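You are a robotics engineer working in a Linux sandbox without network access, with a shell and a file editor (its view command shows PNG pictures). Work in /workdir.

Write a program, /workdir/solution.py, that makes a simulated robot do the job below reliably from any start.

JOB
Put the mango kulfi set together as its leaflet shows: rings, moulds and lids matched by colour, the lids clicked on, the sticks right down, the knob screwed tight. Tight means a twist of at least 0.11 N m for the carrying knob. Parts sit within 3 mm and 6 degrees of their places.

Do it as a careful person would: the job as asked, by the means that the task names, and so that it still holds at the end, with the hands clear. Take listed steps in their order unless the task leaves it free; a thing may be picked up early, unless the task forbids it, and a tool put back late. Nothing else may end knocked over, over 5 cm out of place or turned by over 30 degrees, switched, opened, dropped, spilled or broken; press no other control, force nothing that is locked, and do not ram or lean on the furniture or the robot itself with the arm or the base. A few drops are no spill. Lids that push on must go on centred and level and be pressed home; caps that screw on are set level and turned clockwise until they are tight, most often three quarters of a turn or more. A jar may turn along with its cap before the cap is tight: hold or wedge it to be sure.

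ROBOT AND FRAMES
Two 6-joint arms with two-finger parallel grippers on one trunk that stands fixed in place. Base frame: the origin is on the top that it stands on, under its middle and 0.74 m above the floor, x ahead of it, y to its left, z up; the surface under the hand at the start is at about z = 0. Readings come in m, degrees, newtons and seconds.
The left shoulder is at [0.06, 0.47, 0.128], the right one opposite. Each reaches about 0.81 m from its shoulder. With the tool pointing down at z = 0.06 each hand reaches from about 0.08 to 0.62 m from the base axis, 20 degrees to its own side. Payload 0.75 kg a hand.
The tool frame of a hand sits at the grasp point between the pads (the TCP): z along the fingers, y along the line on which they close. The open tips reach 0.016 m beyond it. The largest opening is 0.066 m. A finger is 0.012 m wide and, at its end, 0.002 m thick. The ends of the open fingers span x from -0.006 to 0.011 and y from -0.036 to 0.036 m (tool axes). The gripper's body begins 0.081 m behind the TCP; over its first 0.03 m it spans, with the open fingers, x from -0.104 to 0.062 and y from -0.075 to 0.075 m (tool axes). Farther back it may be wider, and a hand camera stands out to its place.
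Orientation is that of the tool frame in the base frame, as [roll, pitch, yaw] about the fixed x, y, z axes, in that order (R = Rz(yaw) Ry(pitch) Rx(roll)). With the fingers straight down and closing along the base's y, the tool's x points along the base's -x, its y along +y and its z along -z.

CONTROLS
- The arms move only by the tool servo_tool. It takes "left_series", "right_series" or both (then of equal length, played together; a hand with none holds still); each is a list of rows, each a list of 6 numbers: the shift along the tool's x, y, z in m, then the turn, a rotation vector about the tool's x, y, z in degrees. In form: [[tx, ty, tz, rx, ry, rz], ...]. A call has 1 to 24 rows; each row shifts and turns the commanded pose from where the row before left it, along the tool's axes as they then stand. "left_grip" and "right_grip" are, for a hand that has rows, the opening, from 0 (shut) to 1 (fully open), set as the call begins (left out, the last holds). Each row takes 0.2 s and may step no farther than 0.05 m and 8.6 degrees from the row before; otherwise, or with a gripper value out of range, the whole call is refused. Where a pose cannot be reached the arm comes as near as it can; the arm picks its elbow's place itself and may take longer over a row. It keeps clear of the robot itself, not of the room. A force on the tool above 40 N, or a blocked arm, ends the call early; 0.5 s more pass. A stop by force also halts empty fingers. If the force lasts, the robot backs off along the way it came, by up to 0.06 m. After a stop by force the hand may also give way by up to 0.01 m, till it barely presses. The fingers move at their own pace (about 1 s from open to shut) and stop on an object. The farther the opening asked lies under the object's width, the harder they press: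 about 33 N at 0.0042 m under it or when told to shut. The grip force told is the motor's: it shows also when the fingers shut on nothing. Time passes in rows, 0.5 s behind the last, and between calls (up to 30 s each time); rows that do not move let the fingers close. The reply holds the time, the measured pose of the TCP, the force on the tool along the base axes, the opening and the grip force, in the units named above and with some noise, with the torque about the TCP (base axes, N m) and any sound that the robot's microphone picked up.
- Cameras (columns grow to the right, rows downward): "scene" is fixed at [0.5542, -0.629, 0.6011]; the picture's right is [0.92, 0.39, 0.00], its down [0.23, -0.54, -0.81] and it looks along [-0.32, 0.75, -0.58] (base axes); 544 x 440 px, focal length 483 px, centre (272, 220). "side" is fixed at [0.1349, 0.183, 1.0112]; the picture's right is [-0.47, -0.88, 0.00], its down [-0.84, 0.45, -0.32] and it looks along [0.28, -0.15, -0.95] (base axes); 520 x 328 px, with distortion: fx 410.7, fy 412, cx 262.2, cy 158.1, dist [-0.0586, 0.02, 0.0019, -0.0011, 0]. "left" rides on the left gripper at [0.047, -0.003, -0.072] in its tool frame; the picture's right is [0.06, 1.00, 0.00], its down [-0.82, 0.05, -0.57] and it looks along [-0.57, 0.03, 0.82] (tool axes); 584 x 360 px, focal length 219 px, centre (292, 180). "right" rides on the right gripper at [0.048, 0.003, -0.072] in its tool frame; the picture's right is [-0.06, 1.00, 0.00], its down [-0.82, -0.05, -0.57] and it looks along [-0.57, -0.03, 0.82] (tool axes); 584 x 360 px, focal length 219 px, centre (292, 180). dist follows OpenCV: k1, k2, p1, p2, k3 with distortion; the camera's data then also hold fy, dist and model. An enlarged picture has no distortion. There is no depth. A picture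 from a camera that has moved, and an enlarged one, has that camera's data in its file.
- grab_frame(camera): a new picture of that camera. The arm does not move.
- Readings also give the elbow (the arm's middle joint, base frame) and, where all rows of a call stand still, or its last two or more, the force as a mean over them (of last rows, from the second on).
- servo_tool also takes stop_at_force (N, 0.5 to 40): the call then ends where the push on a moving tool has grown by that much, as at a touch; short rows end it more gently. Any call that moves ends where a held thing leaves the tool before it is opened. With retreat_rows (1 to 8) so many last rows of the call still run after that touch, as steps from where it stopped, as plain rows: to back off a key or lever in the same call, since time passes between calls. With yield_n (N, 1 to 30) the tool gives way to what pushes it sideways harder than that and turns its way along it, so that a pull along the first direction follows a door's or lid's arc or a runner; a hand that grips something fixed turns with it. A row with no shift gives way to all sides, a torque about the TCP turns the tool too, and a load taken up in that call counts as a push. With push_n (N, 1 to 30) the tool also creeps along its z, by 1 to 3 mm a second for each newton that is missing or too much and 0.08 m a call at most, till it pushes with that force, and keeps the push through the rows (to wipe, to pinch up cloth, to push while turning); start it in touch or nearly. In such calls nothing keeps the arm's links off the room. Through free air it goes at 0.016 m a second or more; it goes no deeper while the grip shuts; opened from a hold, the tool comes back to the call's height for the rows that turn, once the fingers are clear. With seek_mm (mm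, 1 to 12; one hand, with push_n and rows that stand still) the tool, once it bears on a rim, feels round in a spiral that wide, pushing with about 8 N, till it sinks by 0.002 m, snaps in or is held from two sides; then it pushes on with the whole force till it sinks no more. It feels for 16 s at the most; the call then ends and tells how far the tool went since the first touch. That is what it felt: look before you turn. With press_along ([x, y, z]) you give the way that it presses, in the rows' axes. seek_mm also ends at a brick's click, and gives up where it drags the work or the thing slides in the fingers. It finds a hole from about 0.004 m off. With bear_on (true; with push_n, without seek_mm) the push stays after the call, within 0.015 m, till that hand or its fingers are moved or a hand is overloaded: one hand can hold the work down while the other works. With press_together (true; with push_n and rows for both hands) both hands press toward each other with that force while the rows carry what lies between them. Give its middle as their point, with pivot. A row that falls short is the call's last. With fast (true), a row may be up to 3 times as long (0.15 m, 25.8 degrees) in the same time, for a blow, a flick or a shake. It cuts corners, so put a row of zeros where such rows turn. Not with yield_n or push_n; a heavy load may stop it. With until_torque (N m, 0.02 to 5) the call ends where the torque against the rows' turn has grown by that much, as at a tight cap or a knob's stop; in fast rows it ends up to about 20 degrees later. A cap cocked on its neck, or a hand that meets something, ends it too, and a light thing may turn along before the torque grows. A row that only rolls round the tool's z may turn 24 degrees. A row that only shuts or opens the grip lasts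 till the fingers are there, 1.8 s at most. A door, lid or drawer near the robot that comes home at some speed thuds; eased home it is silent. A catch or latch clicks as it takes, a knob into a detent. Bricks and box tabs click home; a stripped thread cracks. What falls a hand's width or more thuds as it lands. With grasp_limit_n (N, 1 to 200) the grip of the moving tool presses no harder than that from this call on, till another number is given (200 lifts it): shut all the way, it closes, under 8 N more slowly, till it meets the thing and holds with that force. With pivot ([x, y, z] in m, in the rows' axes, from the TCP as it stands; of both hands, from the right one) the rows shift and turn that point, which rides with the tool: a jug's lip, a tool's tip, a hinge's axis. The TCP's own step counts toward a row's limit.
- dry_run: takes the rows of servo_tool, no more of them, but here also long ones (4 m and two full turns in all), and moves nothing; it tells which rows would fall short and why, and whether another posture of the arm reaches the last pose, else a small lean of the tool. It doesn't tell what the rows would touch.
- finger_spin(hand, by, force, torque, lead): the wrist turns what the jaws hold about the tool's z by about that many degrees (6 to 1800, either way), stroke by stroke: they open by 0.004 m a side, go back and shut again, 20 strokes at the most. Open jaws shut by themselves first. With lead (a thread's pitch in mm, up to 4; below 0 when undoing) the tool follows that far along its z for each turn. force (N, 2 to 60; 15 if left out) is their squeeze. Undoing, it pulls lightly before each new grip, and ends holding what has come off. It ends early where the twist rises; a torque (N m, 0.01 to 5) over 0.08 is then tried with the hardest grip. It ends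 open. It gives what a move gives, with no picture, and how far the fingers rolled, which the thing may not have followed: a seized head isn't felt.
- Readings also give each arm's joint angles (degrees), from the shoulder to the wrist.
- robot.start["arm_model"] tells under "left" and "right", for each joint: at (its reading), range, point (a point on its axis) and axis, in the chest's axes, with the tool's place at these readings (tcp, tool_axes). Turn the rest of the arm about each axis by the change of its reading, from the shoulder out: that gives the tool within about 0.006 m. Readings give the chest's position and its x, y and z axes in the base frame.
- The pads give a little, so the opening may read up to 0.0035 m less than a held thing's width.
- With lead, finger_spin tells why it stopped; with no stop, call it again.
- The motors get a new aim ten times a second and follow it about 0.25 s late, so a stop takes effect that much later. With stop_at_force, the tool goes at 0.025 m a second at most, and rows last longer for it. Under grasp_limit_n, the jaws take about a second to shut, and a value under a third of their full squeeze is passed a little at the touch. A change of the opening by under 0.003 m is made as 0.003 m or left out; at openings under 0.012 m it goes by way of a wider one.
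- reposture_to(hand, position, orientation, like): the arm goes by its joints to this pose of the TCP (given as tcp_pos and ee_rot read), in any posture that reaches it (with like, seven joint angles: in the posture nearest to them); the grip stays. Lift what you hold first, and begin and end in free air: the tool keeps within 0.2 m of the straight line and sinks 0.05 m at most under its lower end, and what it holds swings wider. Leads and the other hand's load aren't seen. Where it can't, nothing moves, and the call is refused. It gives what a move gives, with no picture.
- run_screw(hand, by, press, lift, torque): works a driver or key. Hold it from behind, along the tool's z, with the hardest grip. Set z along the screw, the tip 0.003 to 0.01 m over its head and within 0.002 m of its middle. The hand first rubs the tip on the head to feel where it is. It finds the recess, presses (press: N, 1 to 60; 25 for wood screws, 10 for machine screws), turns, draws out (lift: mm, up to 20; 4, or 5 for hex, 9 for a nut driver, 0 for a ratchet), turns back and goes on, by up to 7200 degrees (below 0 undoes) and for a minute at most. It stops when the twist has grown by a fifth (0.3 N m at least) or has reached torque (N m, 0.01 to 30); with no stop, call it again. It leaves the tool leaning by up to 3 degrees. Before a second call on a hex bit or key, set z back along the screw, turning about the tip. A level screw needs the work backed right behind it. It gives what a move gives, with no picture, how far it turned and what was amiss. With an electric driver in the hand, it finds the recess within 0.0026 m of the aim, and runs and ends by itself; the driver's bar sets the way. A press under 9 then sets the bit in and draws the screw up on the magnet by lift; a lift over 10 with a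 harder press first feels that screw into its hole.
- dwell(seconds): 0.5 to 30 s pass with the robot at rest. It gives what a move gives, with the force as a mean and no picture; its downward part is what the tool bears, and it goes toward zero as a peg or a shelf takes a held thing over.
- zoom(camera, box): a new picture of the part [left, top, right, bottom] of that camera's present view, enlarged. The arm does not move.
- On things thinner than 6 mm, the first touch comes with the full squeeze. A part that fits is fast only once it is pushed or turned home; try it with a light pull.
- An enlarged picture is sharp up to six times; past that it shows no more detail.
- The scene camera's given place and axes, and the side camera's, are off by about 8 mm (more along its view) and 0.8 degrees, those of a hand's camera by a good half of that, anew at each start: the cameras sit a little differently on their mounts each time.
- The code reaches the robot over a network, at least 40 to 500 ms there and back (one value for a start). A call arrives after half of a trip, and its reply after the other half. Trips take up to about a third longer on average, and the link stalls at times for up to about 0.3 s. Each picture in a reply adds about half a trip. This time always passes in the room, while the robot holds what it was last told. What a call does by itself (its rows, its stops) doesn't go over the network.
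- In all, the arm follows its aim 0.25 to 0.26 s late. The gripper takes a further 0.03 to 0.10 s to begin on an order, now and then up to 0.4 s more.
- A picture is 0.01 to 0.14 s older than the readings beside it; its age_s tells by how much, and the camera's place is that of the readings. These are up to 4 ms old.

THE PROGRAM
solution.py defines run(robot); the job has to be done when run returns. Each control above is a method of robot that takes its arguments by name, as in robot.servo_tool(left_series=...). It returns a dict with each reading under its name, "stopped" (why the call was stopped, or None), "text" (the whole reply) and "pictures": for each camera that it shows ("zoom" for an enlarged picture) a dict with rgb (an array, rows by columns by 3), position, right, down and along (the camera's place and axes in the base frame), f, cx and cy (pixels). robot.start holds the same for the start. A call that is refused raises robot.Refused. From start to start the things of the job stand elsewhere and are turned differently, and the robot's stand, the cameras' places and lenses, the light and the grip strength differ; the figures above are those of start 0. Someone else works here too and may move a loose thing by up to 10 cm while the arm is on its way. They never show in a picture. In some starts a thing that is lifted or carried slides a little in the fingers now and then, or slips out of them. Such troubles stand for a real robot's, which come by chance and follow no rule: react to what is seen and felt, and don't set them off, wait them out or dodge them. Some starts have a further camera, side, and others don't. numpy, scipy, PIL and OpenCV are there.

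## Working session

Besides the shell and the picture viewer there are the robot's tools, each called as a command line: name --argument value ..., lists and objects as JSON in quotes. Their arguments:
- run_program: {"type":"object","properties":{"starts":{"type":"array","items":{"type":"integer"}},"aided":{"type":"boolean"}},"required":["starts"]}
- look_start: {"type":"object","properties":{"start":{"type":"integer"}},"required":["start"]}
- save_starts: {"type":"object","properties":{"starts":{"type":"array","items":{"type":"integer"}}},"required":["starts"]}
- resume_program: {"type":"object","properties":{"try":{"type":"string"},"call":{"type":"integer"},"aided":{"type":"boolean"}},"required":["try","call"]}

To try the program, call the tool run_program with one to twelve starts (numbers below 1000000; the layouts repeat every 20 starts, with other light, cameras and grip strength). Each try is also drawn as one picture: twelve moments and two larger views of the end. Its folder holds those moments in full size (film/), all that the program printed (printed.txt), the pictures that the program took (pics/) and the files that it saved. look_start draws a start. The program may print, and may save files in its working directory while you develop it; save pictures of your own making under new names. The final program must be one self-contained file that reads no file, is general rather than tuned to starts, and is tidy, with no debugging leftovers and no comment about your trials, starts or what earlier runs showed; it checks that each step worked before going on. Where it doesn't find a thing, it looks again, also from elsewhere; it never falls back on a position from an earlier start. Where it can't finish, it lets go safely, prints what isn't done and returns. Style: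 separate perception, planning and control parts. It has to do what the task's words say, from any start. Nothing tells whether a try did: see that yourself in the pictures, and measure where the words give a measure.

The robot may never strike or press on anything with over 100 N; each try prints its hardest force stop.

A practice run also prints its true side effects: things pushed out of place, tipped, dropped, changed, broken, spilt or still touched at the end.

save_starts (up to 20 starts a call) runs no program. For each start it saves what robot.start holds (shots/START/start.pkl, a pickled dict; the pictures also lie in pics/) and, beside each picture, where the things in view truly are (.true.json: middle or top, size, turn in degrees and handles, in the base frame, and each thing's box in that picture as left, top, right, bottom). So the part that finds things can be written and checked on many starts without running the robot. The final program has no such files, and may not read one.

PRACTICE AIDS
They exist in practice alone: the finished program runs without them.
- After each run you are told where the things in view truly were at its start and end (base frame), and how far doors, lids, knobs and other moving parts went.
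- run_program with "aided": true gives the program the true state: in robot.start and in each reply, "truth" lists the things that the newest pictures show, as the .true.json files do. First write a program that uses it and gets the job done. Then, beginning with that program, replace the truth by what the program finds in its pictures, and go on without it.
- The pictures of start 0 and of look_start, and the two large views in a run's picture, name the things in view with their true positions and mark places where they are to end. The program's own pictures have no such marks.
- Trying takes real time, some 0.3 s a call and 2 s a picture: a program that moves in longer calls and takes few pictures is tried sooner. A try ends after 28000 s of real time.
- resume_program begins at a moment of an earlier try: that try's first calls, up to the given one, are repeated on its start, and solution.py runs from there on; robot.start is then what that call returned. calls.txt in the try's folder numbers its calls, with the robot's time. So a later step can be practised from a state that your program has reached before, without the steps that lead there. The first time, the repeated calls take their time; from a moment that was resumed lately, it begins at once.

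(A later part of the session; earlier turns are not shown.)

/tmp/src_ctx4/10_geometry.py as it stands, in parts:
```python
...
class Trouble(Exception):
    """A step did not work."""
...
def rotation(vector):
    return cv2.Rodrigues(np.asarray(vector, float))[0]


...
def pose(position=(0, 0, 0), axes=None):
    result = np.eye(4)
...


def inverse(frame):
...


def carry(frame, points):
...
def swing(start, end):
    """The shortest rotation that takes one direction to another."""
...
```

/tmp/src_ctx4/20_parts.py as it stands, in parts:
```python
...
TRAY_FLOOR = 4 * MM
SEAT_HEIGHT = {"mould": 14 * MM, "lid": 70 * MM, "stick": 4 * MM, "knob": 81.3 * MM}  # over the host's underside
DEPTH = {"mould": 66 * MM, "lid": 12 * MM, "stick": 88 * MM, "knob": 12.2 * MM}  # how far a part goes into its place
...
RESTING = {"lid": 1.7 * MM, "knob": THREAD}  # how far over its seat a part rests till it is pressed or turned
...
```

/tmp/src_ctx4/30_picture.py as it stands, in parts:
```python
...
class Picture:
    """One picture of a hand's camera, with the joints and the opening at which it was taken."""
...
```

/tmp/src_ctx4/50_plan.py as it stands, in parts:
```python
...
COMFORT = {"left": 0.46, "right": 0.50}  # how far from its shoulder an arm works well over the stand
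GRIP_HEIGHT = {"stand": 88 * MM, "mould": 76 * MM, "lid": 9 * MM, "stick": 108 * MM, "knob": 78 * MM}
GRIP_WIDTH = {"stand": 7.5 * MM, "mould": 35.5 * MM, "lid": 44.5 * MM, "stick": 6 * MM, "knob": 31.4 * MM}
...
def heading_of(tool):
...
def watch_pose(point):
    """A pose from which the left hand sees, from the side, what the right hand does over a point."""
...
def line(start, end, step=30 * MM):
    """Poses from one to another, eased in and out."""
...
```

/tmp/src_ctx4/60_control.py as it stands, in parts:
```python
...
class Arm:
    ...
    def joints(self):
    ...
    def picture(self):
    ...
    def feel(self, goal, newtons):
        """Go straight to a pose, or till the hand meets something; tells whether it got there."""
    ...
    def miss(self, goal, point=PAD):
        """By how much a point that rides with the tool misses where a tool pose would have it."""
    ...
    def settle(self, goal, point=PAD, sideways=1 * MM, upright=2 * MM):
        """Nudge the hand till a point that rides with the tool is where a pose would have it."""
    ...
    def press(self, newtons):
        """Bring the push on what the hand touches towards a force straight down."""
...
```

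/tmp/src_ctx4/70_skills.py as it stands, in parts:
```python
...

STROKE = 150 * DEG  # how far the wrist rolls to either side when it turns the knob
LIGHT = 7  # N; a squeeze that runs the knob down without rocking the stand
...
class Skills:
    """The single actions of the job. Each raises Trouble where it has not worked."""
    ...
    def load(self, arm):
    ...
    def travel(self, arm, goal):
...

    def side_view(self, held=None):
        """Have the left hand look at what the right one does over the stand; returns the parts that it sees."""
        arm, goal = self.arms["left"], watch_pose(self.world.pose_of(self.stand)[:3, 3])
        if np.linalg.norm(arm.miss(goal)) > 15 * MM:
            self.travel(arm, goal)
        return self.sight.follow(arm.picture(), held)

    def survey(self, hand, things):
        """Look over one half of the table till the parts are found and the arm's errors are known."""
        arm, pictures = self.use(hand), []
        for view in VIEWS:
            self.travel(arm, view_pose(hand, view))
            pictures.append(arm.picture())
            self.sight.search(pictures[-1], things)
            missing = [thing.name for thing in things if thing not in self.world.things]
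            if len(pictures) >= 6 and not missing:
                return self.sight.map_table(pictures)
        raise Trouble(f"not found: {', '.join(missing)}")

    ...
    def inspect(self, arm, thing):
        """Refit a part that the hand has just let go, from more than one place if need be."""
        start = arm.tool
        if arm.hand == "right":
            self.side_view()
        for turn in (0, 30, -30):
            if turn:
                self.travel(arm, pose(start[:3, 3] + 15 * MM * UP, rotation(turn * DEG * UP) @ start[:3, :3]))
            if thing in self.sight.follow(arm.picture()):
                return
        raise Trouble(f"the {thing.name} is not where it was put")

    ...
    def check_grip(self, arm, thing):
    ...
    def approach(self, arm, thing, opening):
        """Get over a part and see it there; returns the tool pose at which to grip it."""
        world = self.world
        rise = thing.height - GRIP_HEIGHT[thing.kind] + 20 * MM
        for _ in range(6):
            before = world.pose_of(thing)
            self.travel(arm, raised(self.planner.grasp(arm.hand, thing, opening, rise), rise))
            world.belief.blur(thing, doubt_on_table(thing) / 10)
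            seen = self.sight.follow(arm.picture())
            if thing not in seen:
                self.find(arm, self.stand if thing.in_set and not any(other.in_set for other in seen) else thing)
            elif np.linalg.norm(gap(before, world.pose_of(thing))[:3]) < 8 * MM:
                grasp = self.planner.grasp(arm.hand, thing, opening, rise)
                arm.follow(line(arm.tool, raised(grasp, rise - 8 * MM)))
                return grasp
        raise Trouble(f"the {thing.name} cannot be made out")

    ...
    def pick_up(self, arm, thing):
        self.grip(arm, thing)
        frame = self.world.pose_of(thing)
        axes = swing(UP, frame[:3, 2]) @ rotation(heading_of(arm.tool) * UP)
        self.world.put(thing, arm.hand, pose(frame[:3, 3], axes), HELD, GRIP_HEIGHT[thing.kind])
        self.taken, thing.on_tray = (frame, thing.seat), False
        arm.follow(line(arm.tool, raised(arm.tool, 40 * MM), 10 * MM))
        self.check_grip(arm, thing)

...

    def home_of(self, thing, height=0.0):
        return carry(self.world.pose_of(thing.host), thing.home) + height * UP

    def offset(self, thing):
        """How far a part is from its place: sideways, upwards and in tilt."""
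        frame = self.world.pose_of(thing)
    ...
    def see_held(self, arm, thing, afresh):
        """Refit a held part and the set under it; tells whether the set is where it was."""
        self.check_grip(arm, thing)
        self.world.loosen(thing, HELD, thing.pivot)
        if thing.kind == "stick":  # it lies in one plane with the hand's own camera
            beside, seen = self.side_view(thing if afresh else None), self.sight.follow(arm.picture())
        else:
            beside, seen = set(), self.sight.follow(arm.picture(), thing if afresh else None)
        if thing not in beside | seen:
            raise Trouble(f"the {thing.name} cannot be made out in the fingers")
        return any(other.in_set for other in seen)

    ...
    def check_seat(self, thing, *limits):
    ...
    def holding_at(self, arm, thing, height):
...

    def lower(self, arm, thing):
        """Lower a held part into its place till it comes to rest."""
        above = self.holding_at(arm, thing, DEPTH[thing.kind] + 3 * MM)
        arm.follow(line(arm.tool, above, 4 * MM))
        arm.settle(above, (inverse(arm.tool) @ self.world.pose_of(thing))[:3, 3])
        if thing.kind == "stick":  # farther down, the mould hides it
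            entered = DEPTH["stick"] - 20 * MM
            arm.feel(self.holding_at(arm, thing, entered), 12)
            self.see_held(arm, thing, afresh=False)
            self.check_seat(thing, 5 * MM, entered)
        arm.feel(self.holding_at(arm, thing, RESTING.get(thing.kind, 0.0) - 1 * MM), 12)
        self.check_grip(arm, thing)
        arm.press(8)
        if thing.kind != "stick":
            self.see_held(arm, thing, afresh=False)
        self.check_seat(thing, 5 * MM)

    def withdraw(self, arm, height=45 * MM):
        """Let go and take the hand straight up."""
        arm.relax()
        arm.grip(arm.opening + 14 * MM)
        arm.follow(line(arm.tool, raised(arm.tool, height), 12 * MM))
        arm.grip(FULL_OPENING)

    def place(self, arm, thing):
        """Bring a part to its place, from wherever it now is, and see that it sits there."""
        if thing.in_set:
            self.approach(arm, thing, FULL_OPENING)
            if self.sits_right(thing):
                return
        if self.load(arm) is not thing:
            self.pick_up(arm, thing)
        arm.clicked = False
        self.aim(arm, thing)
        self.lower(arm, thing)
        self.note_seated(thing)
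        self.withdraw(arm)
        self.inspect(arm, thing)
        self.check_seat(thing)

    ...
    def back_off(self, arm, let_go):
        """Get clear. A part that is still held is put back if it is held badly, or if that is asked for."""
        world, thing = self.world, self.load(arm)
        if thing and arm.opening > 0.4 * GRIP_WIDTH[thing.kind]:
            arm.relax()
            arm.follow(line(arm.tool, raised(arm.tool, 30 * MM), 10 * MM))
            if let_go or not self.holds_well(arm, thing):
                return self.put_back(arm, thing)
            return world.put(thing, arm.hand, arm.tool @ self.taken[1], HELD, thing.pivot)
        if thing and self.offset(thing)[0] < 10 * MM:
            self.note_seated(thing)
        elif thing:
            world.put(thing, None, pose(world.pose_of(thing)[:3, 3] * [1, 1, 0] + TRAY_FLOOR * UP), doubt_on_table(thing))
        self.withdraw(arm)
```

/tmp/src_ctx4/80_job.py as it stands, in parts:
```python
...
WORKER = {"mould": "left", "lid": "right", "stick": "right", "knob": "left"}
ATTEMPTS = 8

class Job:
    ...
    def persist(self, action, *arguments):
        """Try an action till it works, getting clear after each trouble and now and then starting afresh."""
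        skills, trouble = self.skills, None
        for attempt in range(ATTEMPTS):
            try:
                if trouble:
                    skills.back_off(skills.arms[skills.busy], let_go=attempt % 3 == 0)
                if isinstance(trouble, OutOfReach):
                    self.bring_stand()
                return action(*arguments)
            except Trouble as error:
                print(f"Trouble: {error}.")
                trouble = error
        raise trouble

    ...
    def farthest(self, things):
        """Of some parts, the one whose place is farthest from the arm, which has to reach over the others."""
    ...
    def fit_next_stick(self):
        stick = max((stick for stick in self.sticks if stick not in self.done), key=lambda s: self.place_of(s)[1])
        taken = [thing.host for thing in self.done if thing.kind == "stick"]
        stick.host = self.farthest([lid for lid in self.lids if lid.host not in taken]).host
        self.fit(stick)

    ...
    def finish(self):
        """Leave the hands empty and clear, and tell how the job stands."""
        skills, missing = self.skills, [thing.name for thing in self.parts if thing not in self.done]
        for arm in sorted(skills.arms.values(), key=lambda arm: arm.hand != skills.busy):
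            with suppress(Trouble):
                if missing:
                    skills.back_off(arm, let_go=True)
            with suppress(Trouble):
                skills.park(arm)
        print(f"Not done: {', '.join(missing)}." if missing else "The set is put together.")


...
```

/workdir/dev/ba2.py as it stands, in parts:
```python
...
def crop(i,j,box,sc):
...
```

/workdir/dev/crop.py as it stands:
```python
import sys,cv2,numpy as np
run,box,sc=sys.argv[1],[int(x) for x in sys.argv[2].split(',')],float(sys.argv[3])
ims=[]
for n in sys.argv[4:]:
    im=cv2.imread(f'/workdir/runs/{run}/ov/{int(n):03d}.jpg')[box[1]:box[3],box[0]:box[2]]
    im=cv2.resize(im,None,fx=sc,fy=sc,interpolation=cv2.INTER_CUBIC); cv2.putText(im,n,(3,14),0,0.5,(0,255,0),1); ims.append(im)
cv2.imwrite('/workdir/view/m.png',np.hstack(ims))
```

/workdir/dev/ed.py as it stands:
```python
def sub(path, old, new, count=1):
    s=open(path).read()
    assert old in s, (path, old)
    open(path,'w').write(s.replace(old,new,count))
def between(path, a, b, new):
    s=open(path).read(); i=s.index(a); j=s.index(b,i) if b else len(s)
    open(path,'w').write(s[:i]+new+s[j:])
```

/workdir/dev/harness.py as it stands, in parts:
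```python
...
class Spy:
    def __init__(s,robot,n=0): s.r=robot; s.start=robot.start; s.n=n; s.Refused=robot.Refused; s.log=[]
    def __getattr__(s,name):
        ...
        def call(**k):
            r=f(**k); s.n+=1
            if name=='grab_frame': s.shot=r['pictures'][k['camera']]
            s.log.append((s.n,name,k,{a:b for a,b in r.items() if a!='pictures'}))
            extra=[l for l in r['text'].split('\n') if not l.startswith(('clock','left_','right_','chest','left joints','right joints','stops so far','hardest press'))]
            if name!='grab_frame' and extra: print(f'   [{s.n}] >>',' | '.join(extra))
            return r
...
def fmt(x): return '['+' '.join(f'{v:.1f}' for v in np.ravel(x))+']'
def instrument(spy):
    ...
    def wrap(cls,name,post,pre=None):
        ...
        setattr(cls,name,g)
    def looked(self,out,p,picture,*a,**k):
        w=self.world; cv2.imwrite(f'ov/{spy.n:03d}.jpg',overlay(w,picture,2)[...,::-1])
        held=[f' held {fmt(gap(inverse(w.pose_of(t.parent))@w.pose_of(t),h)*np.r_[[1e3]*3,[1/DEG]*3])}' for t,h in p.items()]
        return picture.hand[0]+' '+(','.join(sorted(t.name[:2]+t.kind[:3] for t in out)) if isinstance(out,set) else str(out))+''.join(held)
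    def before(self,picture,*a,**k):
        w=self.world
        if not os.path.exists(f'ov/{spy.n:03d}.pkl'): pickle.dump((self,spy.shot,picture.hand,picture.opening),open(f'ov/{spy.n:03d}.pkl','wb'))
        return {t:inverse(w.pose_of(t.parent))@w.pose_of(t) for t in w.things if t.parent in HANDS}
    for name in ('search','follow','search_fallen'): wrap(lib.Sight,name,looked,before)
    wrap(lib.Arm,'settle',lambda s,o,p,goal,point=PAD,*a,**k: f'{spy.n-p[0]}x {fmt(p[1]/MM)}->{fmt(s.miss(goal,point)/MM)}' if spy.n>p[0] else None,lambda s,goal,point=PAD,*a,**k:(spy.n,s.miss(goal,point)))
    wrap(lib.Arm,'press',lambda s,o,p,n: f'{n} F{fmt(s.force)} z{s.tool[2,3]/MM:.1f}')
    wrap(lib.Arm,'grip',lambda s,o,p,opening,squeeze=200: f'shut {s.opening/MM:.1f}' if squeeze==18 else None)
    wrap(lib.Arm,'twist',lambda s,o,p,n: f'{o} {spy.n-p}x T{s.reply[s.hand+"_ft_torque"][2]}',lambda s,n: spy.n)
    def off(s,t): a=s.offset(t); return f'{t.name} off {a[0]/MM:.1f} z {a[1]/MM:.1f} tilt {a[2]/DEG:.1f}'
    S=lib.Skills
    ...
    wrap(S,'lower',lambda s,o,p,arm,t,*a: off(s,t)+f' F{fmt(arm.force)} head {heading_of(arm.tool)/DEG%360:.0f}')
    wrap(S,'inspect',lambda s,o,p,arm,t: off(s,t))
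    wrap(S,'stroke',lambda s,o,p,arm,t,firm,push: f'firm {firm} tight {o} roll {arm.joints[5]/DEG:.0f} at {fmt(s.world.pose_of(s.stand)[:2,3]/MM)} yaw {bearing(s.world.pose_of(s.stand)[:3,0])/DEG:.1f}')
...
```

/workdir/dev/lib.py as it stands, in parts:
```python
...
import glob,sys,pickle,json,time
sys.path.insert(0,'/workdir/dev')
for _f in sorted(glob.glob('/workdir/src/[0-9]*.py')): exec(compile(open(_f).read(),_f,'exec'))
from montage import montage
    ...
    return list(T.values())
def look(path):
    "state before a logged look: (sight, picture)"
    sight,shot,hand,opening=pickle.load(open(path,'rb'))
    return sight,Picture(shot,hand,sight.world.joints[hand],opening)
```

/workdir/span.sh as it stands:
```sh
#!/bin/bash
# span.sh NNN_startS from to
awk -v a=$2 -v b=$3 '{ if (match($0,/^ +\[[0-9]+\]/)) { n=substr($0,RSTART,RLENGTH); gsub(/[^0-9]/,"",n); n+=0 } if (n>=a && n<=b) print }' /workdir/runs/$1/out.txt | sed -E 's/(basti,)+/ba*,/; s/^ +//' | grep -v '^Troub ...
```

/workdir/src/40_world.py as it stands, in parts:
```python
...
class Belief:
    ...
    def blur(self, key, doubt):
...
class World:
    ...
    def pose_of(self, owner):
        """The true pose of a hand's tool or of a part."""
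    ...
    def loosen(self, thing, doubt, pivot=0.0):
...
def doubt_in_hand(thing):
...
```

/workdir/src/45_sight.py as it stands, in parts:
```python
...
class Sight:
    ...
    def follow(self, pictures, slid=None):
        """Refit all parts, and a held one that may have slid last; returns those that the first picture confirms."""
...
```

View /workdir/view/m.png

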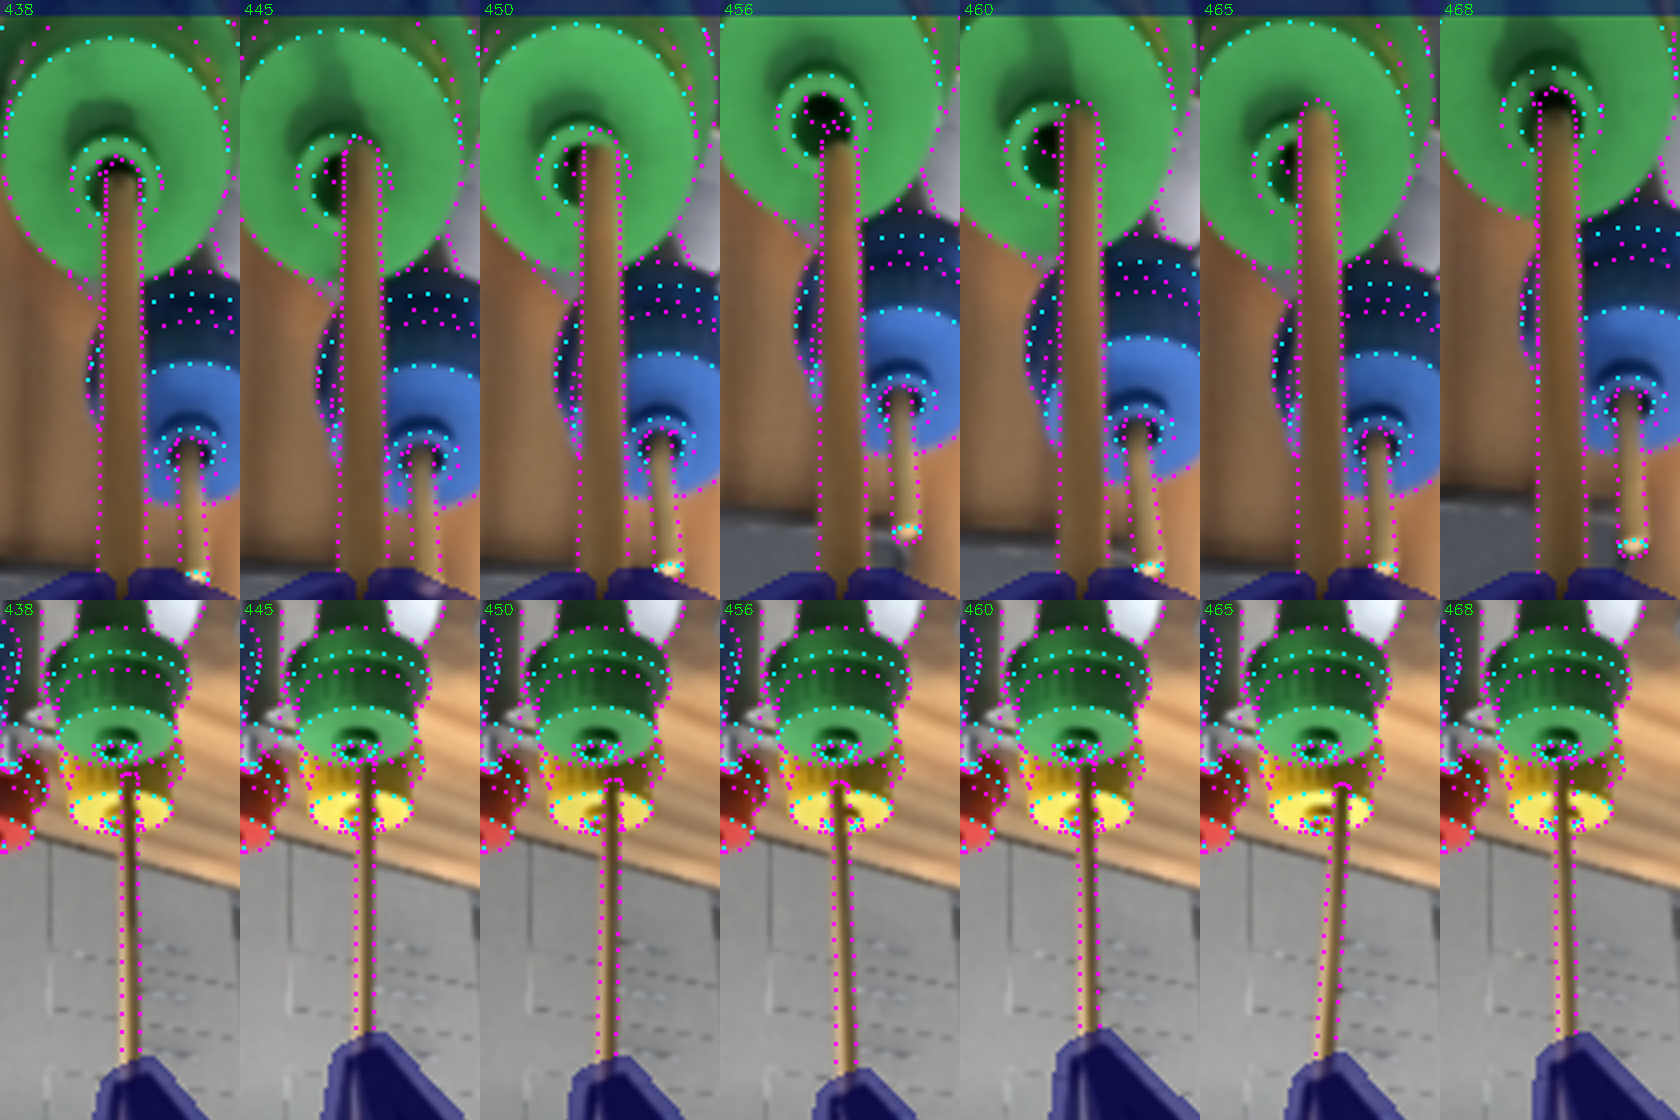

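```bash
cd /workdir; cat > /tmp/e2.py <<'E'
def sub(f,a,b,n=1):
    p='/workdir/src/'+f; s=open(p).read(); assert s.count(a)==n,(f,a,s.count(a)); open(p,'w').write(s.replace(a,b))
def between(f,a,b,new):
    p='/workdir/src/'+f; s=open(p).read(); i=s.index(a); j=s.index(b,i); open(p,'w').write(s[:i]+new+s[j:])
K='70_skills.py'
between(K,'    def side_view','    def survey','''    def look(self, arm, both=False, slid=None):
        """Refit the parts from a hand's picture, and from the left hand's side view of the stand if asked."""
        pictures = [arm.picture()]
        if both:
            left, goal = self.arms["left"], watch_pose(self.world.pose_of(self.stand)[:3, 3])
            if np.linalg.norm(left.miss(goal)) > 15 * MM:
                self.travel(left, goal)
            pictures.append(left.picture())
        return self.sight.follow(pictures, slid)

''')
sub(K,'''        if arm.hand == "right":
            self.side_view()
''','')
sub(K,"if thing in self.sight.follow(arm.picture()):",'if thing in self.look(arm, both=arm.hand == "right"):')
sub(K,"seen = self.sight.follow(arm.picture())\n","seen = self.look(arm)\n")
between(K,'        self.world.loosen(thing, HELD, thing.pivot)','            raise Trouble(f"the {thing.name} cannot be made out in','''        self.world.loosen(thing, doubt_in_hand(thing), thing.pivot)
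        self.world.belief.blur(thing.host, CREEP)
        # A stick lies in one plane with the hand's own camera, which cannot tell how it leans.
        seen = self.look(arm, both=thing.kind == "stick", slid=thing if afresh else None)
        if thing not in seen:
''')
sub(K,'''    def home_of(self, thing, height=0.0):
        return carry(self.world.pose_of(thing.host), thing.home) + height * UP
''','''    def home_of(self, thing, height=0.0):
        """A point over a part's place, plumb with the mouth that the part has to enter."""
        depth = DEPTH[thing.kind]
        return carry(self.world.pose_of(thing.host), thing.home + depth * UP) + (height - depth) * UP
''')
between(K,'    def lower(self','    def withdraw','''    def poise(self, arm, thing):
        """Hold a part just over the mouth of its place."""
        above = self.holding_at(arm, thing, DEPTH[thing.kind] + POISE)
        arm.follow(line(arm.tool, above, 4 * MM))
        arm.settle(above, (inverse(arm.tool) @ self.world.pose_of(thing))[:3, 3])

    def sink(self, arm, thing):
        """Lower a part that is in the mouth of its place till it comes to rest."""
        arm.feel(self.holding_at(arm, thing, RESTING.get(thing.kind, 0.0) - 1 * MM), 12)
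        self.check_grip(arm, thing)
        arm.press(8)

    def lower(self, arm, thing):
        self.poise(arm, thing)
        self.sink(arm, thing)
        self.see_held(arm, thing, afresh=False)
        self.check_seat(thing, 5 * MM)

    def thread(self, arm, stick):
        """Bring a stick's tip into the hole of its lid, see that it is in, and push it right down."""
        for _ in range(4):
            self.poise(arm, stick)
            self.see_held(arm, stick, afresh=False)
            if np.hypot(*(self.world.pose_of(stick)[:2, 3] - self.home_of(stick)[:2])) < 1.3 * MM:
                break
        entered = DEPTH["stick"] - 20 * MM
        arm.feel(self.holding_at(arm, stick, entered), 12)
        self.see_held(arm, stick, afresh=False)
        self.check_seat(stick, 5 * MM, entered)
        self.sink(arm, stick)

''')
sub(K,'''        self.lower(arm, thing)
''','''        (self.thread if thing.kind == "stick" else self.lower)(arm, thing)
''')
sub(K,'''STROKE = 150''','''POISE = 4 * MM  # how far over the mouth of its place a part is lined up
STROKE = 150''')
sub(K,'''        """Get clear. A part that is still held is put back if it is held badly, or if that is asked for."""''','''        """Get clear. A part that is still held is put back if it is held badly, or is of a kind to let go."""''')
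sub(K,"if let_go or not self.holds_well","if thing.kind in let_go or not self.holds_well")
J='80_job.py'
sub(J,"let_go=attempt % 3 == 0)","let_go=() if attempt % 3 else STANDING)")
sub(J,"let_go=True","let_go=WORKER")
sub(J,"ATTEMPTS = 8",'STANDING = ("mould", "lid", "knob")  # the parts that can be set down to be taken afresh\nATTEMPTS = 8')
sub(J,"self.farthest([lid for lid in self.lids if lid.host not in taken]).host","self.farthest([lid for lid in self.lids if lid not in taken])")
sub('20_parts.py','"stick": 4 * MM, "knob": 81.3','"stick": -66 * MM, "knob": 81.3')
sub('50_plan.py','"mould": 76 * MM','"mould": 78 * MM')
E
python3 /tmp/e2.py; grep -n "HELD" src/*.py; sed -i 's/def looked(self,out,p,picture,\*a,\*\*k):/def looked(self,out,p,picture,*a,**k):\n        pics=picture if isinstance(picture,list) else [picture]; picture=pics[0]\n        if len(pics)>1: cv2.imwrite(f"ov\/{spy.n:03d}s.jpg",overlay(self.world,pics[1],2)[...,::-1])/' dev/harness.py; python3 - <<'E'
import sys; sys.path.insert(0,'/workdir/dev')
from ed import *
H='/workdir/dev/harness.py'
sub(H,"""        if not os.path.exists(f'ov/{spy.n:03d}.pkl'): pickle.dump((self,spy.shot,picture.hand,picture.opening),open(f'ov/{spy.n:03d}.pkl','wb'))
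""","""        pics=picture if isinstance(picture,list) else [picture]
        if not os.path.exists(f'ov/{spy.n:03d}.pkl'): pickle.dump((self,[(spy.shots[p.hand],p.hand,p.opening) for p in pics]),open(f'ov/{spy.n:03d}.pkl','wb'))
""")
sub(H,"if name=='grab_frame': s.shot=r['pictures'][k['camera']]","if name=='grab_frame': s.shots[k['camera']]=r['pictures'][k['camera']]")
sub(H,"s.log=[]","s.log=[]; s.shots={}")
sub(H,"    wrap(S,'inspect',","""    wrap(S,'thread',lambda s,o,p,arm,t,*a: off(s,t)+f' F{fmt(arm.force)} head {heading_of(arm.tool)/DEG%360:.0f}')
    wrap(S,'see_held',lambda s,o,p,arm,t,*a,**k: f'tip {fmt(rotation(-heading_of(arm.tool)*UP)@(s.world.pose_of(t)[:3,3]-s.home_of(t,DEPTH[t.kind]))/MM)}' if t.kind=='stick' else None)
    wrap(S,'inspect',""")
L='/workdir/dev/lib.py'
between(L,'def look(path)',None,'''def look(path):
    "state before a logged look: (sight, picture) or, for new logs, (sight, [pictures])"
    d=pickle.load(open(path,'rb')); sight=d[0]
    if len(d)==2: return sight,[Picture(shot,hand,sight.world.joints[hand],opening) for shot,hand,opening in d[1]]
    return sight,Picture(d[1],d[2],sight.world.joints[d[2]],d[3])
''')
E
cat sum.py; cp dev/full.py solution.py
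```

```text
src/40_world.py:8:HELD = spread((2, 1, 2), (2, 4, 0))
src/40_world.py:360:    return PINCHED if thing.kind == "stick" else HELD
src/70_skills.py:133:        self.world.put(thing, arm.hand, pose(frame[:3, 3], axes), HELD, GRIP_HEIGHT[thing.kind])
src/70_skills.py:349:            return world.put(thing, arm.hand, arm.tool @ self.taken[1], HELD, thing.pivot)
"compact summary of a batch: python3 sum.py NNN"
import sys,glob,re
for d in sorted(glob.glob(f'/workdir/runs/{sys.argv[1]}_*'),key=lambda d:int(d.split('start')[1])):
    L=open(d+'/out.txt').read().split('\n'); out=[]
    for l in L:
        m=re.search(r'held \[(.*)\]',l)
        odd=('!!' in l or 'Trouble' in l and 'lib.' in l or 'Error' in l or 'Not done' in l or ('>>' in l and 'snap' not in l and 'torque grew' not in l and 'touch' not in l) or 'search_fallen' in l
             or (m and max(abs(float(x)) for x in m.group(1).split()[1:])>2.5) or (' search ' in l and int(re.search(r'\[(\d+)\]',l).group(1))>50) or 'settle 8x' in l)
        if odd: out.append(re.sub(r'follow (.) \S* held',r'follow \1 held',l.strip())[:170])
    spot=[l for l in L if 'slide_stand' in l][:1]
    steps=[l for l in L if l.startswith('== step')]
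    print('#',d.split('/')[-1],'OK' if 'The set is put together.' in L else 'FAIL',steps[-1] if steps else '',spot[0].split('slide_stand')[1] if spot else '')
    n=int(sys.argv[2]) if len(sys.argv)>2 else 8
    for l in out[:n]: print('    ',l)
    if len(out)>n: print('     ...',len(out)-n,'more')
```

```bash
cd /workdir; python3 - <<'E'
import sys; sys.path.insert(0,'/workdir/dev')
from ed import *
K='/workdir/src/70_skills.py'
sub(K,'''        frame = self.world.pose_of(thing)
        axes = swing(UP, frame[:3, 2]) @ rotation(heading_of(arm.tool) * UP)
        self.world.put(thing, arm.hand, pose(frame[:3, 3], axes), HELD, GRIP_HEIGHT[thing.kind])
''','''        frame, tool, pivot = self.world.pose_of(thing), arm.tool, GRIP_HEIGHT[thing.kind]
        middle = carry(tool, carry(inverse(tool) @ frame, pivot * UP) * [1, 0, 1])
        axes = swing(UP, frame[:3, 2]) @ rotation(heading_of(tool) * UP)
        self.world.put(thing, arm.hand, pose(middle, axes) @ pose(-pivot * UP), HELD, pivot)
''')
E
```

```text
(no output)
```

run_program --starts '[48,50,51,52]'

```text
start 48: the program ran to its end; ended at 1014 s after 604 calls; force stops 0; side effects: none; picture: runs/028_start48/film.png
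truly, at the start (base frame, m): kulfi stand middle [0.35, 0.055, 0.047], turned -71.0 degrees; red kulfi mould middle [0.415, 0.325, 0.045], turned -91.0 degrees; yellow kulfi mould middle [0.326, 0.367, 0.045], turned -91.0 degrees; green kulfi mould middle [0.416, 0.405, 0.045], turned -91.0 degrees; blue kulfi mould middle [0.413, 0.245, 0.045], turned -91.0 degrees; white kulfi mould middle [0.324, 0.287, 0.045], turned -91.0 degrees; bamboo stick middle [0.455, -0.11, 0.069], turned -90.0 degrees; bamboo stick middle [0.455, -0.155, 0.069], turned -90.0 degrees; bamboo stick middle [0.455, -0.2, 0.069], turned -90.0 degrees; bamboo stick middle [0.455, -0.245, 0.069], turned -90.0 degrees; bamboo stick middle [0.455, -0.29, 0.069], turned -90.0 degrees; red mould lid middle [0.36, -0.28, 0.015], turned -90.0 degrees; yellow mould lid middle [0.36, -0.12, 0.015], turned -90.0 degrees; green mould lid middle [0.275, -0.16, 0.015], turned -90.0 degrees; blue mould lid middle [0.36, -0.2, 0.015], turned -90.0 degrees; white mould lid middle [0.275, -0.24, 0.015], turned -90.0 degrees
truly, at the end (base frame, m): kulfi stand middle [0.198, 0.02, 0.047], turned -73.0 degrees; red kulfi mould middle [0.145, 0.004, 0.055], turned -156.0 degrees; yellow kulfi mould middle [0.197, -0.037, 0.055], turned -142.0 degrees; green kulfi mould middle [0.251, 0.0, 0.055], turned -154.0 degrees; blue kulfi mould middle [0.232, 0.066, 0.055], turned -129.0 degrees; white kulfi mould middle [0.167, 0.066, 0.055], turned -136.0 degrees; bamboo stick middle [0.233, 0.065, 0.083], turned -13.0 degrees; bamboo stick middle [0.167, 0.066, 0.083], turned -7.0 degrees; bamboo stick middle [0.251, 0.001, 0.083], turned -21.0 degrees; bamboo stick middle [0.146, 0.004, 0.083], turned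 -9.0 degrees; bamboo stick middle [0.198, -0.037, 0.083], turned -17.0 degrees; red mould lid middle [0.145, 0.004, 0.095], turned -7.0 degrees; yellow mould lid middle [0.197, -0.037, 0.095], turned 3.0 degrees; green mould lid middle [0.251, 0.0, 0.095], turned -81.0 degrees; blue mould lid middle [0.232, 0.066, 0.095], turned -121.0 degrees; white mould lid middle [0.167, 0.066, 0.095], turned -91.0 degrees

start 50: the program ran to its end; ended at 1373 s after 796 calls; force stops 0; side effects: none; picture: runs/028_start50/film.png
truly, at the start (base frame, m): kulfi stand middle [0.385, 0.063, 0.047], turned -16.0 degrees; red kulfi mould middle [0.447, 0.314, 0.045], turned -89.0 degrees; yellow kulfi mould middle [0.356, 0.353, 0.045], turned -89.0 degrees; green kulfi mould middle [0.446, 0.394, 0.045], turned -89.0 degrees; blue kulfi mould middle [0.448, 0.234, 0.045], turned -89.0 degrees; white kulfi mould middle [0.358, 0.273, 0.045], turned -89.0 degrees; bamboo stick middle [0.456, -0.106, 0.069], turned -93.0 degrees; bamboo stick middle [0.454, -0.151, 0.069], turned -93.0 degrees; bamboo stick middle [0.451, -0.196, 0.069], turned -93.0 degrees; bamboo stick middle [0.449, -0.241, 0.069], turned -93.0 degrees; bamboo stick middle [0.446, -0.286, 0.069], turned -93.0 degrees; red mould lid middle [0.352, -0.271, 0.015], turned -93.0 degrees; yellow mould lid middle [0.361, -0.111, 0.015], turned -93.0 degrees; green mould lid middle [0.274, -0.147, 0.015], turned -93.0 degrees; blue mould lid middle [0.356, -0.191, 0.015], turned -93.0 degrees; white mould lid middle [0.269, -0.227, 0.015], turned -93.0 degrees
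truly, at the end (base frame, m): kulfi stand middle [0.191, 0.017, 0.047], turned -7.0 degrees; red kulfi mould middle [0.185, -0.04, 0.055], turned -140.0 degrees; yellow kulfi mould middle [0.242, -0.007, 0.055], turned -137.0 degrees; blue kulfi mould middle [0.164, 0.064, 0.055], turned -138.0 degrees; white kulfi mould middle [0.136, 0.006, 0.055], turned -138.0 degrees; bamboo stick middle [0.23, 0.058, 0.083], turned -13.0 degrees; bamboo stick middle [0.163, 0.064, 0.083], turned -5.0 degrees; bamboo stick middle [0.242, -0.007, 0.083], turned -15.0 degrees; bamboo stick middle [0.137, 0.006, 0.083], turned 15.0 degrees; bamboo stick middle [0.185, -0.04, 0.083], turned -20.0 degrees; red mould lid middle [0.185, -0.04, 0.095], turned -21.0 degrees; yellow mould lid middle [0.242, -0.007, 0.095], turned -104.0 degrees; green mould lid middle [0.23, 0.058, 0.095], turned -48.0 degrees; blue mould lid middle [0.164, 0.064, 0.095], turned -133.0 degrees; white mould lid middle [0.136, 0.006, 0.095], turned -63.0 degrees; carrying knob middle [0.177, 0.012, 0.1], turned -150.0 degrees

start 51: the program ran to its end; ended at 957 s after 577 calls; force stops 0; side effects: none; picture: runs/028_start51/film.png
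truly, at the start (base frame, m): kulfi stand middle [0.371, 0.065, 0.047], turned 25.0 degrees; red kulfi mould middle [0.45, 0.33, 0.045], turned -90.0 degrees; yellow kulfi mould middle [0.36, 0.37, 0.045], turned -90.0 degrees; green kulfi mould middle [0.45, 0.41, 0.045], turned -90.0 degrees; blue kulfi mould middle [0.45, 0.25, 0.045], turned -90.0 degrees; white kulfi mould middle [0.36, 0.29, 0.045], turned -90.0 degrees; bamboo stick middle [0.42, -0.111, 0.069], turned -89.0 degrees; bamboo stick middle [0.42, -0.156, 0.069], turned -89.0 degrees; bamboo stick middle [0.422, -0.201, 0.069], turned -89.0 degrees; bamboo stick middle [0.423, -0.246, 0.069], turned -89.0 degrees; bamboo stick middle [0.424, -0.291, 0.069], turned -89.0 degrees; red mould lid middle [0.329, -0.283, 0.015], turned -89.0 degrees; yellow mould lid middle [0.325, -0.123, 0.015], turned -89.0 degrees; green mould lid middle [0.241, -0.165, 0.015], turned -89.0 degrees; blue mould lid middle [0.327, -0.203, 0.015], turned -89.0 degrees; white mould lid middle [0.243, -0.245, 0.015], turned -89.0 degrees
truly, at the end (base frame, m): kulfi stand middle [0.195, 0.021, 0.047], turned 28.0 degrees; red kulfi mould middle [0.222, -0.028, 0.055], turned -134.0 degrees; yellow kulfi mould middle [0.25, 0.031, 0.055], turned -141.0 degrees; green kulfi mould middle [0.202, 0.077, 0.055], turned -152.0 degrees; blue kulfi mould middle [0.144, 0.045, 0.055], turned -137.0 degrees; white kulfi mould middle [0.157, -0.019, 0.055], turned -139.0 degrees; bamboo stick middle [0.203, 0.077, 0.083], turned -8.0 degrees; bamboo stick middle [0.251, 0.031, 0.083], turned -14.0 degrees; bamboo stick middle [0.145, 0.045, 0.083], turned 14.0 degrees; bamboo stick middle [0.222, -0.028, 0.083], turned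 -12.0 degrees; bamboo stick middle [0.157, -0.019, 0.083], turned -7.0 degrees; red mould lid middle [0.222, -0.028, 0.095], turned -53.0 degrees; yellow mould lid middle [0.25, 0.031, 0.095], turned -91.0 degrees; green mould lid middle [0.202, 0.077, 0.095], turned -72.0 degrees; blue mould lid middle [0.144, 0.045, 0.095], turned -98.0 degrees; white mould lid middle [0.157, -0.019, 0.095], turned -62.0 degrees

start 52: the program ran to its end; ended at 1214 s after 641 calls; force stops 1, the hardest at 40 N; side effects: none; picture: runs/028_start52/film.png
truly, at the start (base frame, m): kulfi stand middle [0.332, 0.058, 0.047], turned 161.0 degrees; red kulfi mould middle [0.45, 0.33, 0.045], turned -90.0 degrees; yellow kulfi mould middle [0.36, 0.37, 0.045], turned -90.0 degrees; green kulfi mould middle [0.45, 0.41, 0.045], turned -90.0 degrees; blue kulfi mould middle [0.45, 0.25, 0.045], turned -90.0 degrees; white kulfi mould middle [0.36, 0.29, 0.045], turned -90.0 degrees; bamboo stick middle [0.439, -0.114, 0.069], turned -88.0 degrees; bamboo stick middle [0.44, -0.159, 0.069], turned -88.0 degrees; bamboo stick middle [0.441, -0.204, 0.069], turned -88.0 degrees; bamboo stick middle [0.442, -0.249, 0.069], turned -88.0 degrees; bamboo stick middle [0.444, -0.294, 0.069], turned -88.0 degrees; red mould lid middle [0.349, -0.286, 0.015], turned -88.0 degrees; yellow mould lid middle [0.344, -0.126, 0.015], turned -88.0 degrees; green mould lid middle [0.26, -0.169, 0.015], turned -88.0 degrees; blue mould lid middle [0.346, -0.206, 0.015], turned -88.0 degrees; white mould lid middle [0.262, -0.249, 0.015], turned -88.0 degrees
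truly, at the end (base frame, m): kulfi stand middle [0.192, 0.017, 0.047], turned 170.0 degrees; red kulfi mould middle [0.201, 0.072, 0.055], turned -145.0 degrees; yellow kulfi mould middle [0.144, 0.044, 0.055], turned -160.0 degrees; green kulfi mould middle [0.152, -0.021, 0.055], turned -164.0 degrees; blue kulfi mould middle [0.217, -0.032, 0.055], turned -137.0 degrees; white kulfi mould middle [0.247, 0.026, 0.055], turned -129.0 degrees; bamboo stick middle [0.202, 0.072, 0.083], turned -13.0 degrees; bamboo stick middle [0.248, 0.025, 0.083], turned -6.0 degrees; bamboo stick middle [0.144, 0.043, 0.083], turned 9.0 degrees; bamboo stick middle [0.217, -0.032, 0.083], turned -16.0 degrees; bamboo stick middle [0.153, -0.02, 0.083], turned -10.0 degrees; red mould lid middle [0.201, 0.072, 0.095], turned -37.0 degrees; yellow mould lid middle [0.144, 0.044, 0.095], turned -94.0 degrees; green mould lid middle [0.152, -0.021, 0.095], turned -62.0 degrees; blue mould lid middle [0.217, -0.032, 0.095], turned -50.0 degrees; white mould lid middle [0.247, 0.026, 0.095], turned -57.0 degrees
```

```bash
cd /workdir; python3 sum.py 028 30; grep -h "see_held tip" runs/028_*/out.txt | awk '{printf "%s %s %s | ",$4,$5,$6} NR%6==0{print ""}'
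```

```text
# 028_start48 OK == step 18 done at call 601, 233s  [202.1 20.7 -0.0] 
     [60] follow l held [-0.3 0.4 5.0 -0.2 1.3 0.0]
     [101] follow l held [-0.7 0.4 3.6 -0.2 0.5 0.0]
     [516] follow l held [0.8 -0.3 -3.2 0.3 -0.4 -0.0]
# 028_start50 FAIL == step 17 done at call 565, 46s  [188.9 17.0 0.0] 
     [179] follow r held [0.4 0.1 1.6 -0.3 6.2 0.1]
     [179] !! lower: the green lid does not sit right
     [183] follow r held [2.1 -0.0 -1.8 -0.2 15.4 0.1] (2s)
     [226] follow r held [1.3 -0.2 -0.9 0.4 9.8 -0.2]
     [226] !! lower: the blue lid does not sit right
     [230] follow r held [2.8 0.0 -2.2 -0.5 14.5 0.3]
     [294] !! press_home: the yellow lid has not clicked on
     [320] !! press_home: the yellow lid has not clicked on
     [578] follow l held [-21.8 1.6 -5.7 -1.0 -17.2 -0.2] (2s)
     [595] !! inspect: the black knob is not where it was put
     [603] search l
     [605] search l
     [607] search l
     [609] search l
     [611] search l
     [613] search l
     [615] search l
     [617] search l
     [619] search l
     [621] search l
     [621] !! find: the black knob is nowhere to be seen
     [630] search l
     [632] search l
     [634] search l
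     [636] search l
     [638] search l
     [640] search l
     [642] search l
     [644] search l
     [646] search l
     ... 59 more
# 028_start51 OK == step 18 done at call 574, 222s  [193.4 20.0 -0.0] 
     [490] follow l held [0.9 0.3 -3.3 -0.3 -0.4 0.0]
# 028_start52 OK == step 18 done at call 638, 256s  [186.9 18.6 0.0] 
     [220] follow r held [1.5 -0.0 -1.0 0.1 8.9 -0.0]
     [220] !! lower: the white lid does not sit right
     [224] follow r held [2.4 -0.1 -1.0 0.0 9.7 -0.0]
     [290] !! press_home: the yellow lid has not clicked on
     [310] >> stopped in row 5 (right hand): the force on the tool passed its limit at 40 N (the readings are from after the stop); the commanded pose is now the measured one
     [310] !! press: stopped in row 5 (right hand): the force on the tool passed its limit at 40 N (the readings are from after the stop); the commanded pose is now the measur
     [358] search r
     [360] search r
     [362] search r
     [365] search r grlid
     [554] follow l held [0.6 0.4 -2.6 -0.3 -0.3 0.0]
[0.5 -2.5 13.0] | [-0.3 -1.2 3.9] | [-2.0 0.2 -18.7] | [1.9 -5.5 7.2] | [-0.7 -0.0 1.3] | [1.3 -0.1 -22.9] | 
[0.6 -3.8 13.6] | [0.4 0.0 2.0] | [-1.6 0.1 -21.8] | [0.4 -2.5 11.1] | [-0.1 0.8 6.2] | [-0.7 0.5 -19.8] | 
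[-2.5 -5.1 6.9] | [-0.3 0.2 5.2] | [-0.6 -0.1 -18.4] | [-3.4 -3.6 9.8] | [-0.5 0.0 5.0] | [-0.3 0.2 -22.5] | 
[-1.9 -2.8 12.1] | [-0.7 0.6 3.2] | [-1.4 0.1 -23.5] | [-3.4 -2.0 12.4] | [0.6 1.1 4.4] | [-0.8 -0.3 -20.4] | 
[-4.4 -1.1 11.8] | [-0.5 -0.9 4.7] | [0.6 -0.2 -19.7] | [-2.6 -2.8 12.2] | [-0.5 -0.2 4.5] | [-1.3 0.3 -19.5] | 
[1.2 -1.0 13.3] | [0.2 -0.2 4.0] | [0.2 0.8 -22.6] | [-0.5 -0.6 8.6] | [0.6 -0.4 2.9] | [0.5 -0.5 -19.9] | 
[0.5 -4.0 7.5] | [0.5 0.5 2.6] | [0.4 0.1 -19.8] | [0.1 -2.5 9.4] | [-0.6 -0.2 2.3] | [-1.3 -0.3 -19.7] | 
[0.7 -5.5 8.4] | [-0.3 -0.4 1.2] | [-0.4 -0.6 -21.1] | [-4.8 -2.9 12.1] | [0.4 0.7 2.6] | [-1.2 0.7 -19.6] | 
[-4.5 -1.7 15.9] | [0.3 -0.2 4.1] | [0.5 -0.6 -19.3] | [-2.8 -2.3 11.9] | [-0.8 0.2 3.3] | [-0.1 -0.5 -20.6] | 
[-4.4 -0.8 14.0] | [0.4 -0.7 4.0] | [-1.1 0.9 -20.2] | [-3.4 -3.8 15.7] | [-0.8 -1.1 4.4] | [-0.1 0.3 4.5] | 
[-1.0 -0.1 -20.8] | 
```

```bash
cd /workdir; ./span.sh 028_start50 165 200; ./span.sh 028_start50 566 603; cd runs/028_start50/ov; ls | sed -n '/^5[6-9]/p' | tr '\n' ' '
```

```text
[165] follow l ba*,bllid,blmou,grlid,grmou,relid,remou,ststa,whlid,whmou,yelid,yemou 
[165] inspect blue mould off 0.3 z -0.4 tilt 0.2 
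== step 7 done at call 165, 41s
[168] follow r bllid,grlid,ststa,yelid 
[172] grip green lid at [271.8 -147.0 4.0] open 43.6 head 56 tilt 18 clear 20 
[175] follow r blkno,blmou,grlid,grmou,ststa,yemou held [0.2 0.0 -0.0 -0.2 0.6 0.1] 
[178] press 8 F[-0.2 -0.6 9.2] z110.6 
[179] follow r blkno,blmou,grlid,grmou,ststa,yemou held [0.4 0.1 1.6 -0.3 6.2 0.1] 
[179] !! lower: the green lid does not sit right
[183] follow r blkno,blmou,grlid,grmou,ststa,yemou held [2.1 -0.0 -1.8 -0.2 15.4 0.1] (2s)
[185] follow r blkno,blmou,grlid,grmou,ststa,whmou held [-0.0 0.1 -0.1 -0.2 -0.1 0.1] 
[188] press 8 F[-0.9 -2.2 6.8] z104.2 
[189] follow r blkno,blmou,grlid,grmou,ststa,whmou,yemou held [0.1 0.0 -0.1 0.0 0.2 -0.0] 
[189] lower green lid off 0.5 z 1.6 tilt 0.0 F[-0.9 -2.2 6.8] head 102 
[197] follow r blkno,blmou,grlid,ststa,whmou 
[197] inspect green lid off 1.0 z 1.9 tilt 0.7 
[200] follow r blkno,blmou,grlid,grmou,ststa,yemou 
[200] inspect green lid off 0.2 z 1.5 tilt 0.8 
[570] follow l blkno 
[574] grip black knob at [265.0 312.6 4.0] open 30.2 head -37 tilt 0 clear 121 
[578] follow l ba*,blkno,bllid,grlid,ststa,whlid,yelid held [-21.8 1.6 -5.7 -1.0 -17.2 -0.2] (2s)
[580] follow l ba*,blkno,bllid,grlid,relid,ststa,whlid,yelid held [1.1 -0.5 0.2 0.3 0.8 0.1] 
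[583] settle 2x [-0.6 -0.4 3.1]->[-0.2 0.6 -1.0] 
[585] press 8 F[2.2 -8.5 3.5] z168.1 
[586] follow l ba*,blkno,bllid,blmou,grlid,relid,ststa,whlid,yelid held [-0.1 -0.4 -0.1 0.3 -0.1 0.1] 
[586] lower black knob off 3.2 z 1.2 tilt 0.8 F[2.2 -8.5 3.5] head 256 
[591] follow l ba*,bllid,grlid,relid,ststa,whlid,yelid 
[593] follow l ba*,bllid,grlid,relid,ststa,whlid,yelid 
[595] follow l ba*,bllid,grlid,relid,ststa,whlid,yelid 
[595] !! inspect: the black knob is not where it was put
[601] follow l ba*,bllid,grlid,relid,ststa,whlid,yelid 
[603] search l  
565.jpg 565.pkl 565s.jpg 570.jpg 570.pkl 578.jpg 578.pkl 580.jpg 580.pkl 586.jpg 586.pkl 591.jpg 591.pkl 593.jpg 593.pkl 595.jpg 595.pkl 
```

```bash
cd /workdir/runs/028_start50/ov; python3 ../../../montage.py /workdir/view/m.png 2 0.65 175.jpg 179.jpg 183.jpg 189.jpg 578.jpg 580.jpg 586.jpg 591.jpg
```

```text
(no output)
```

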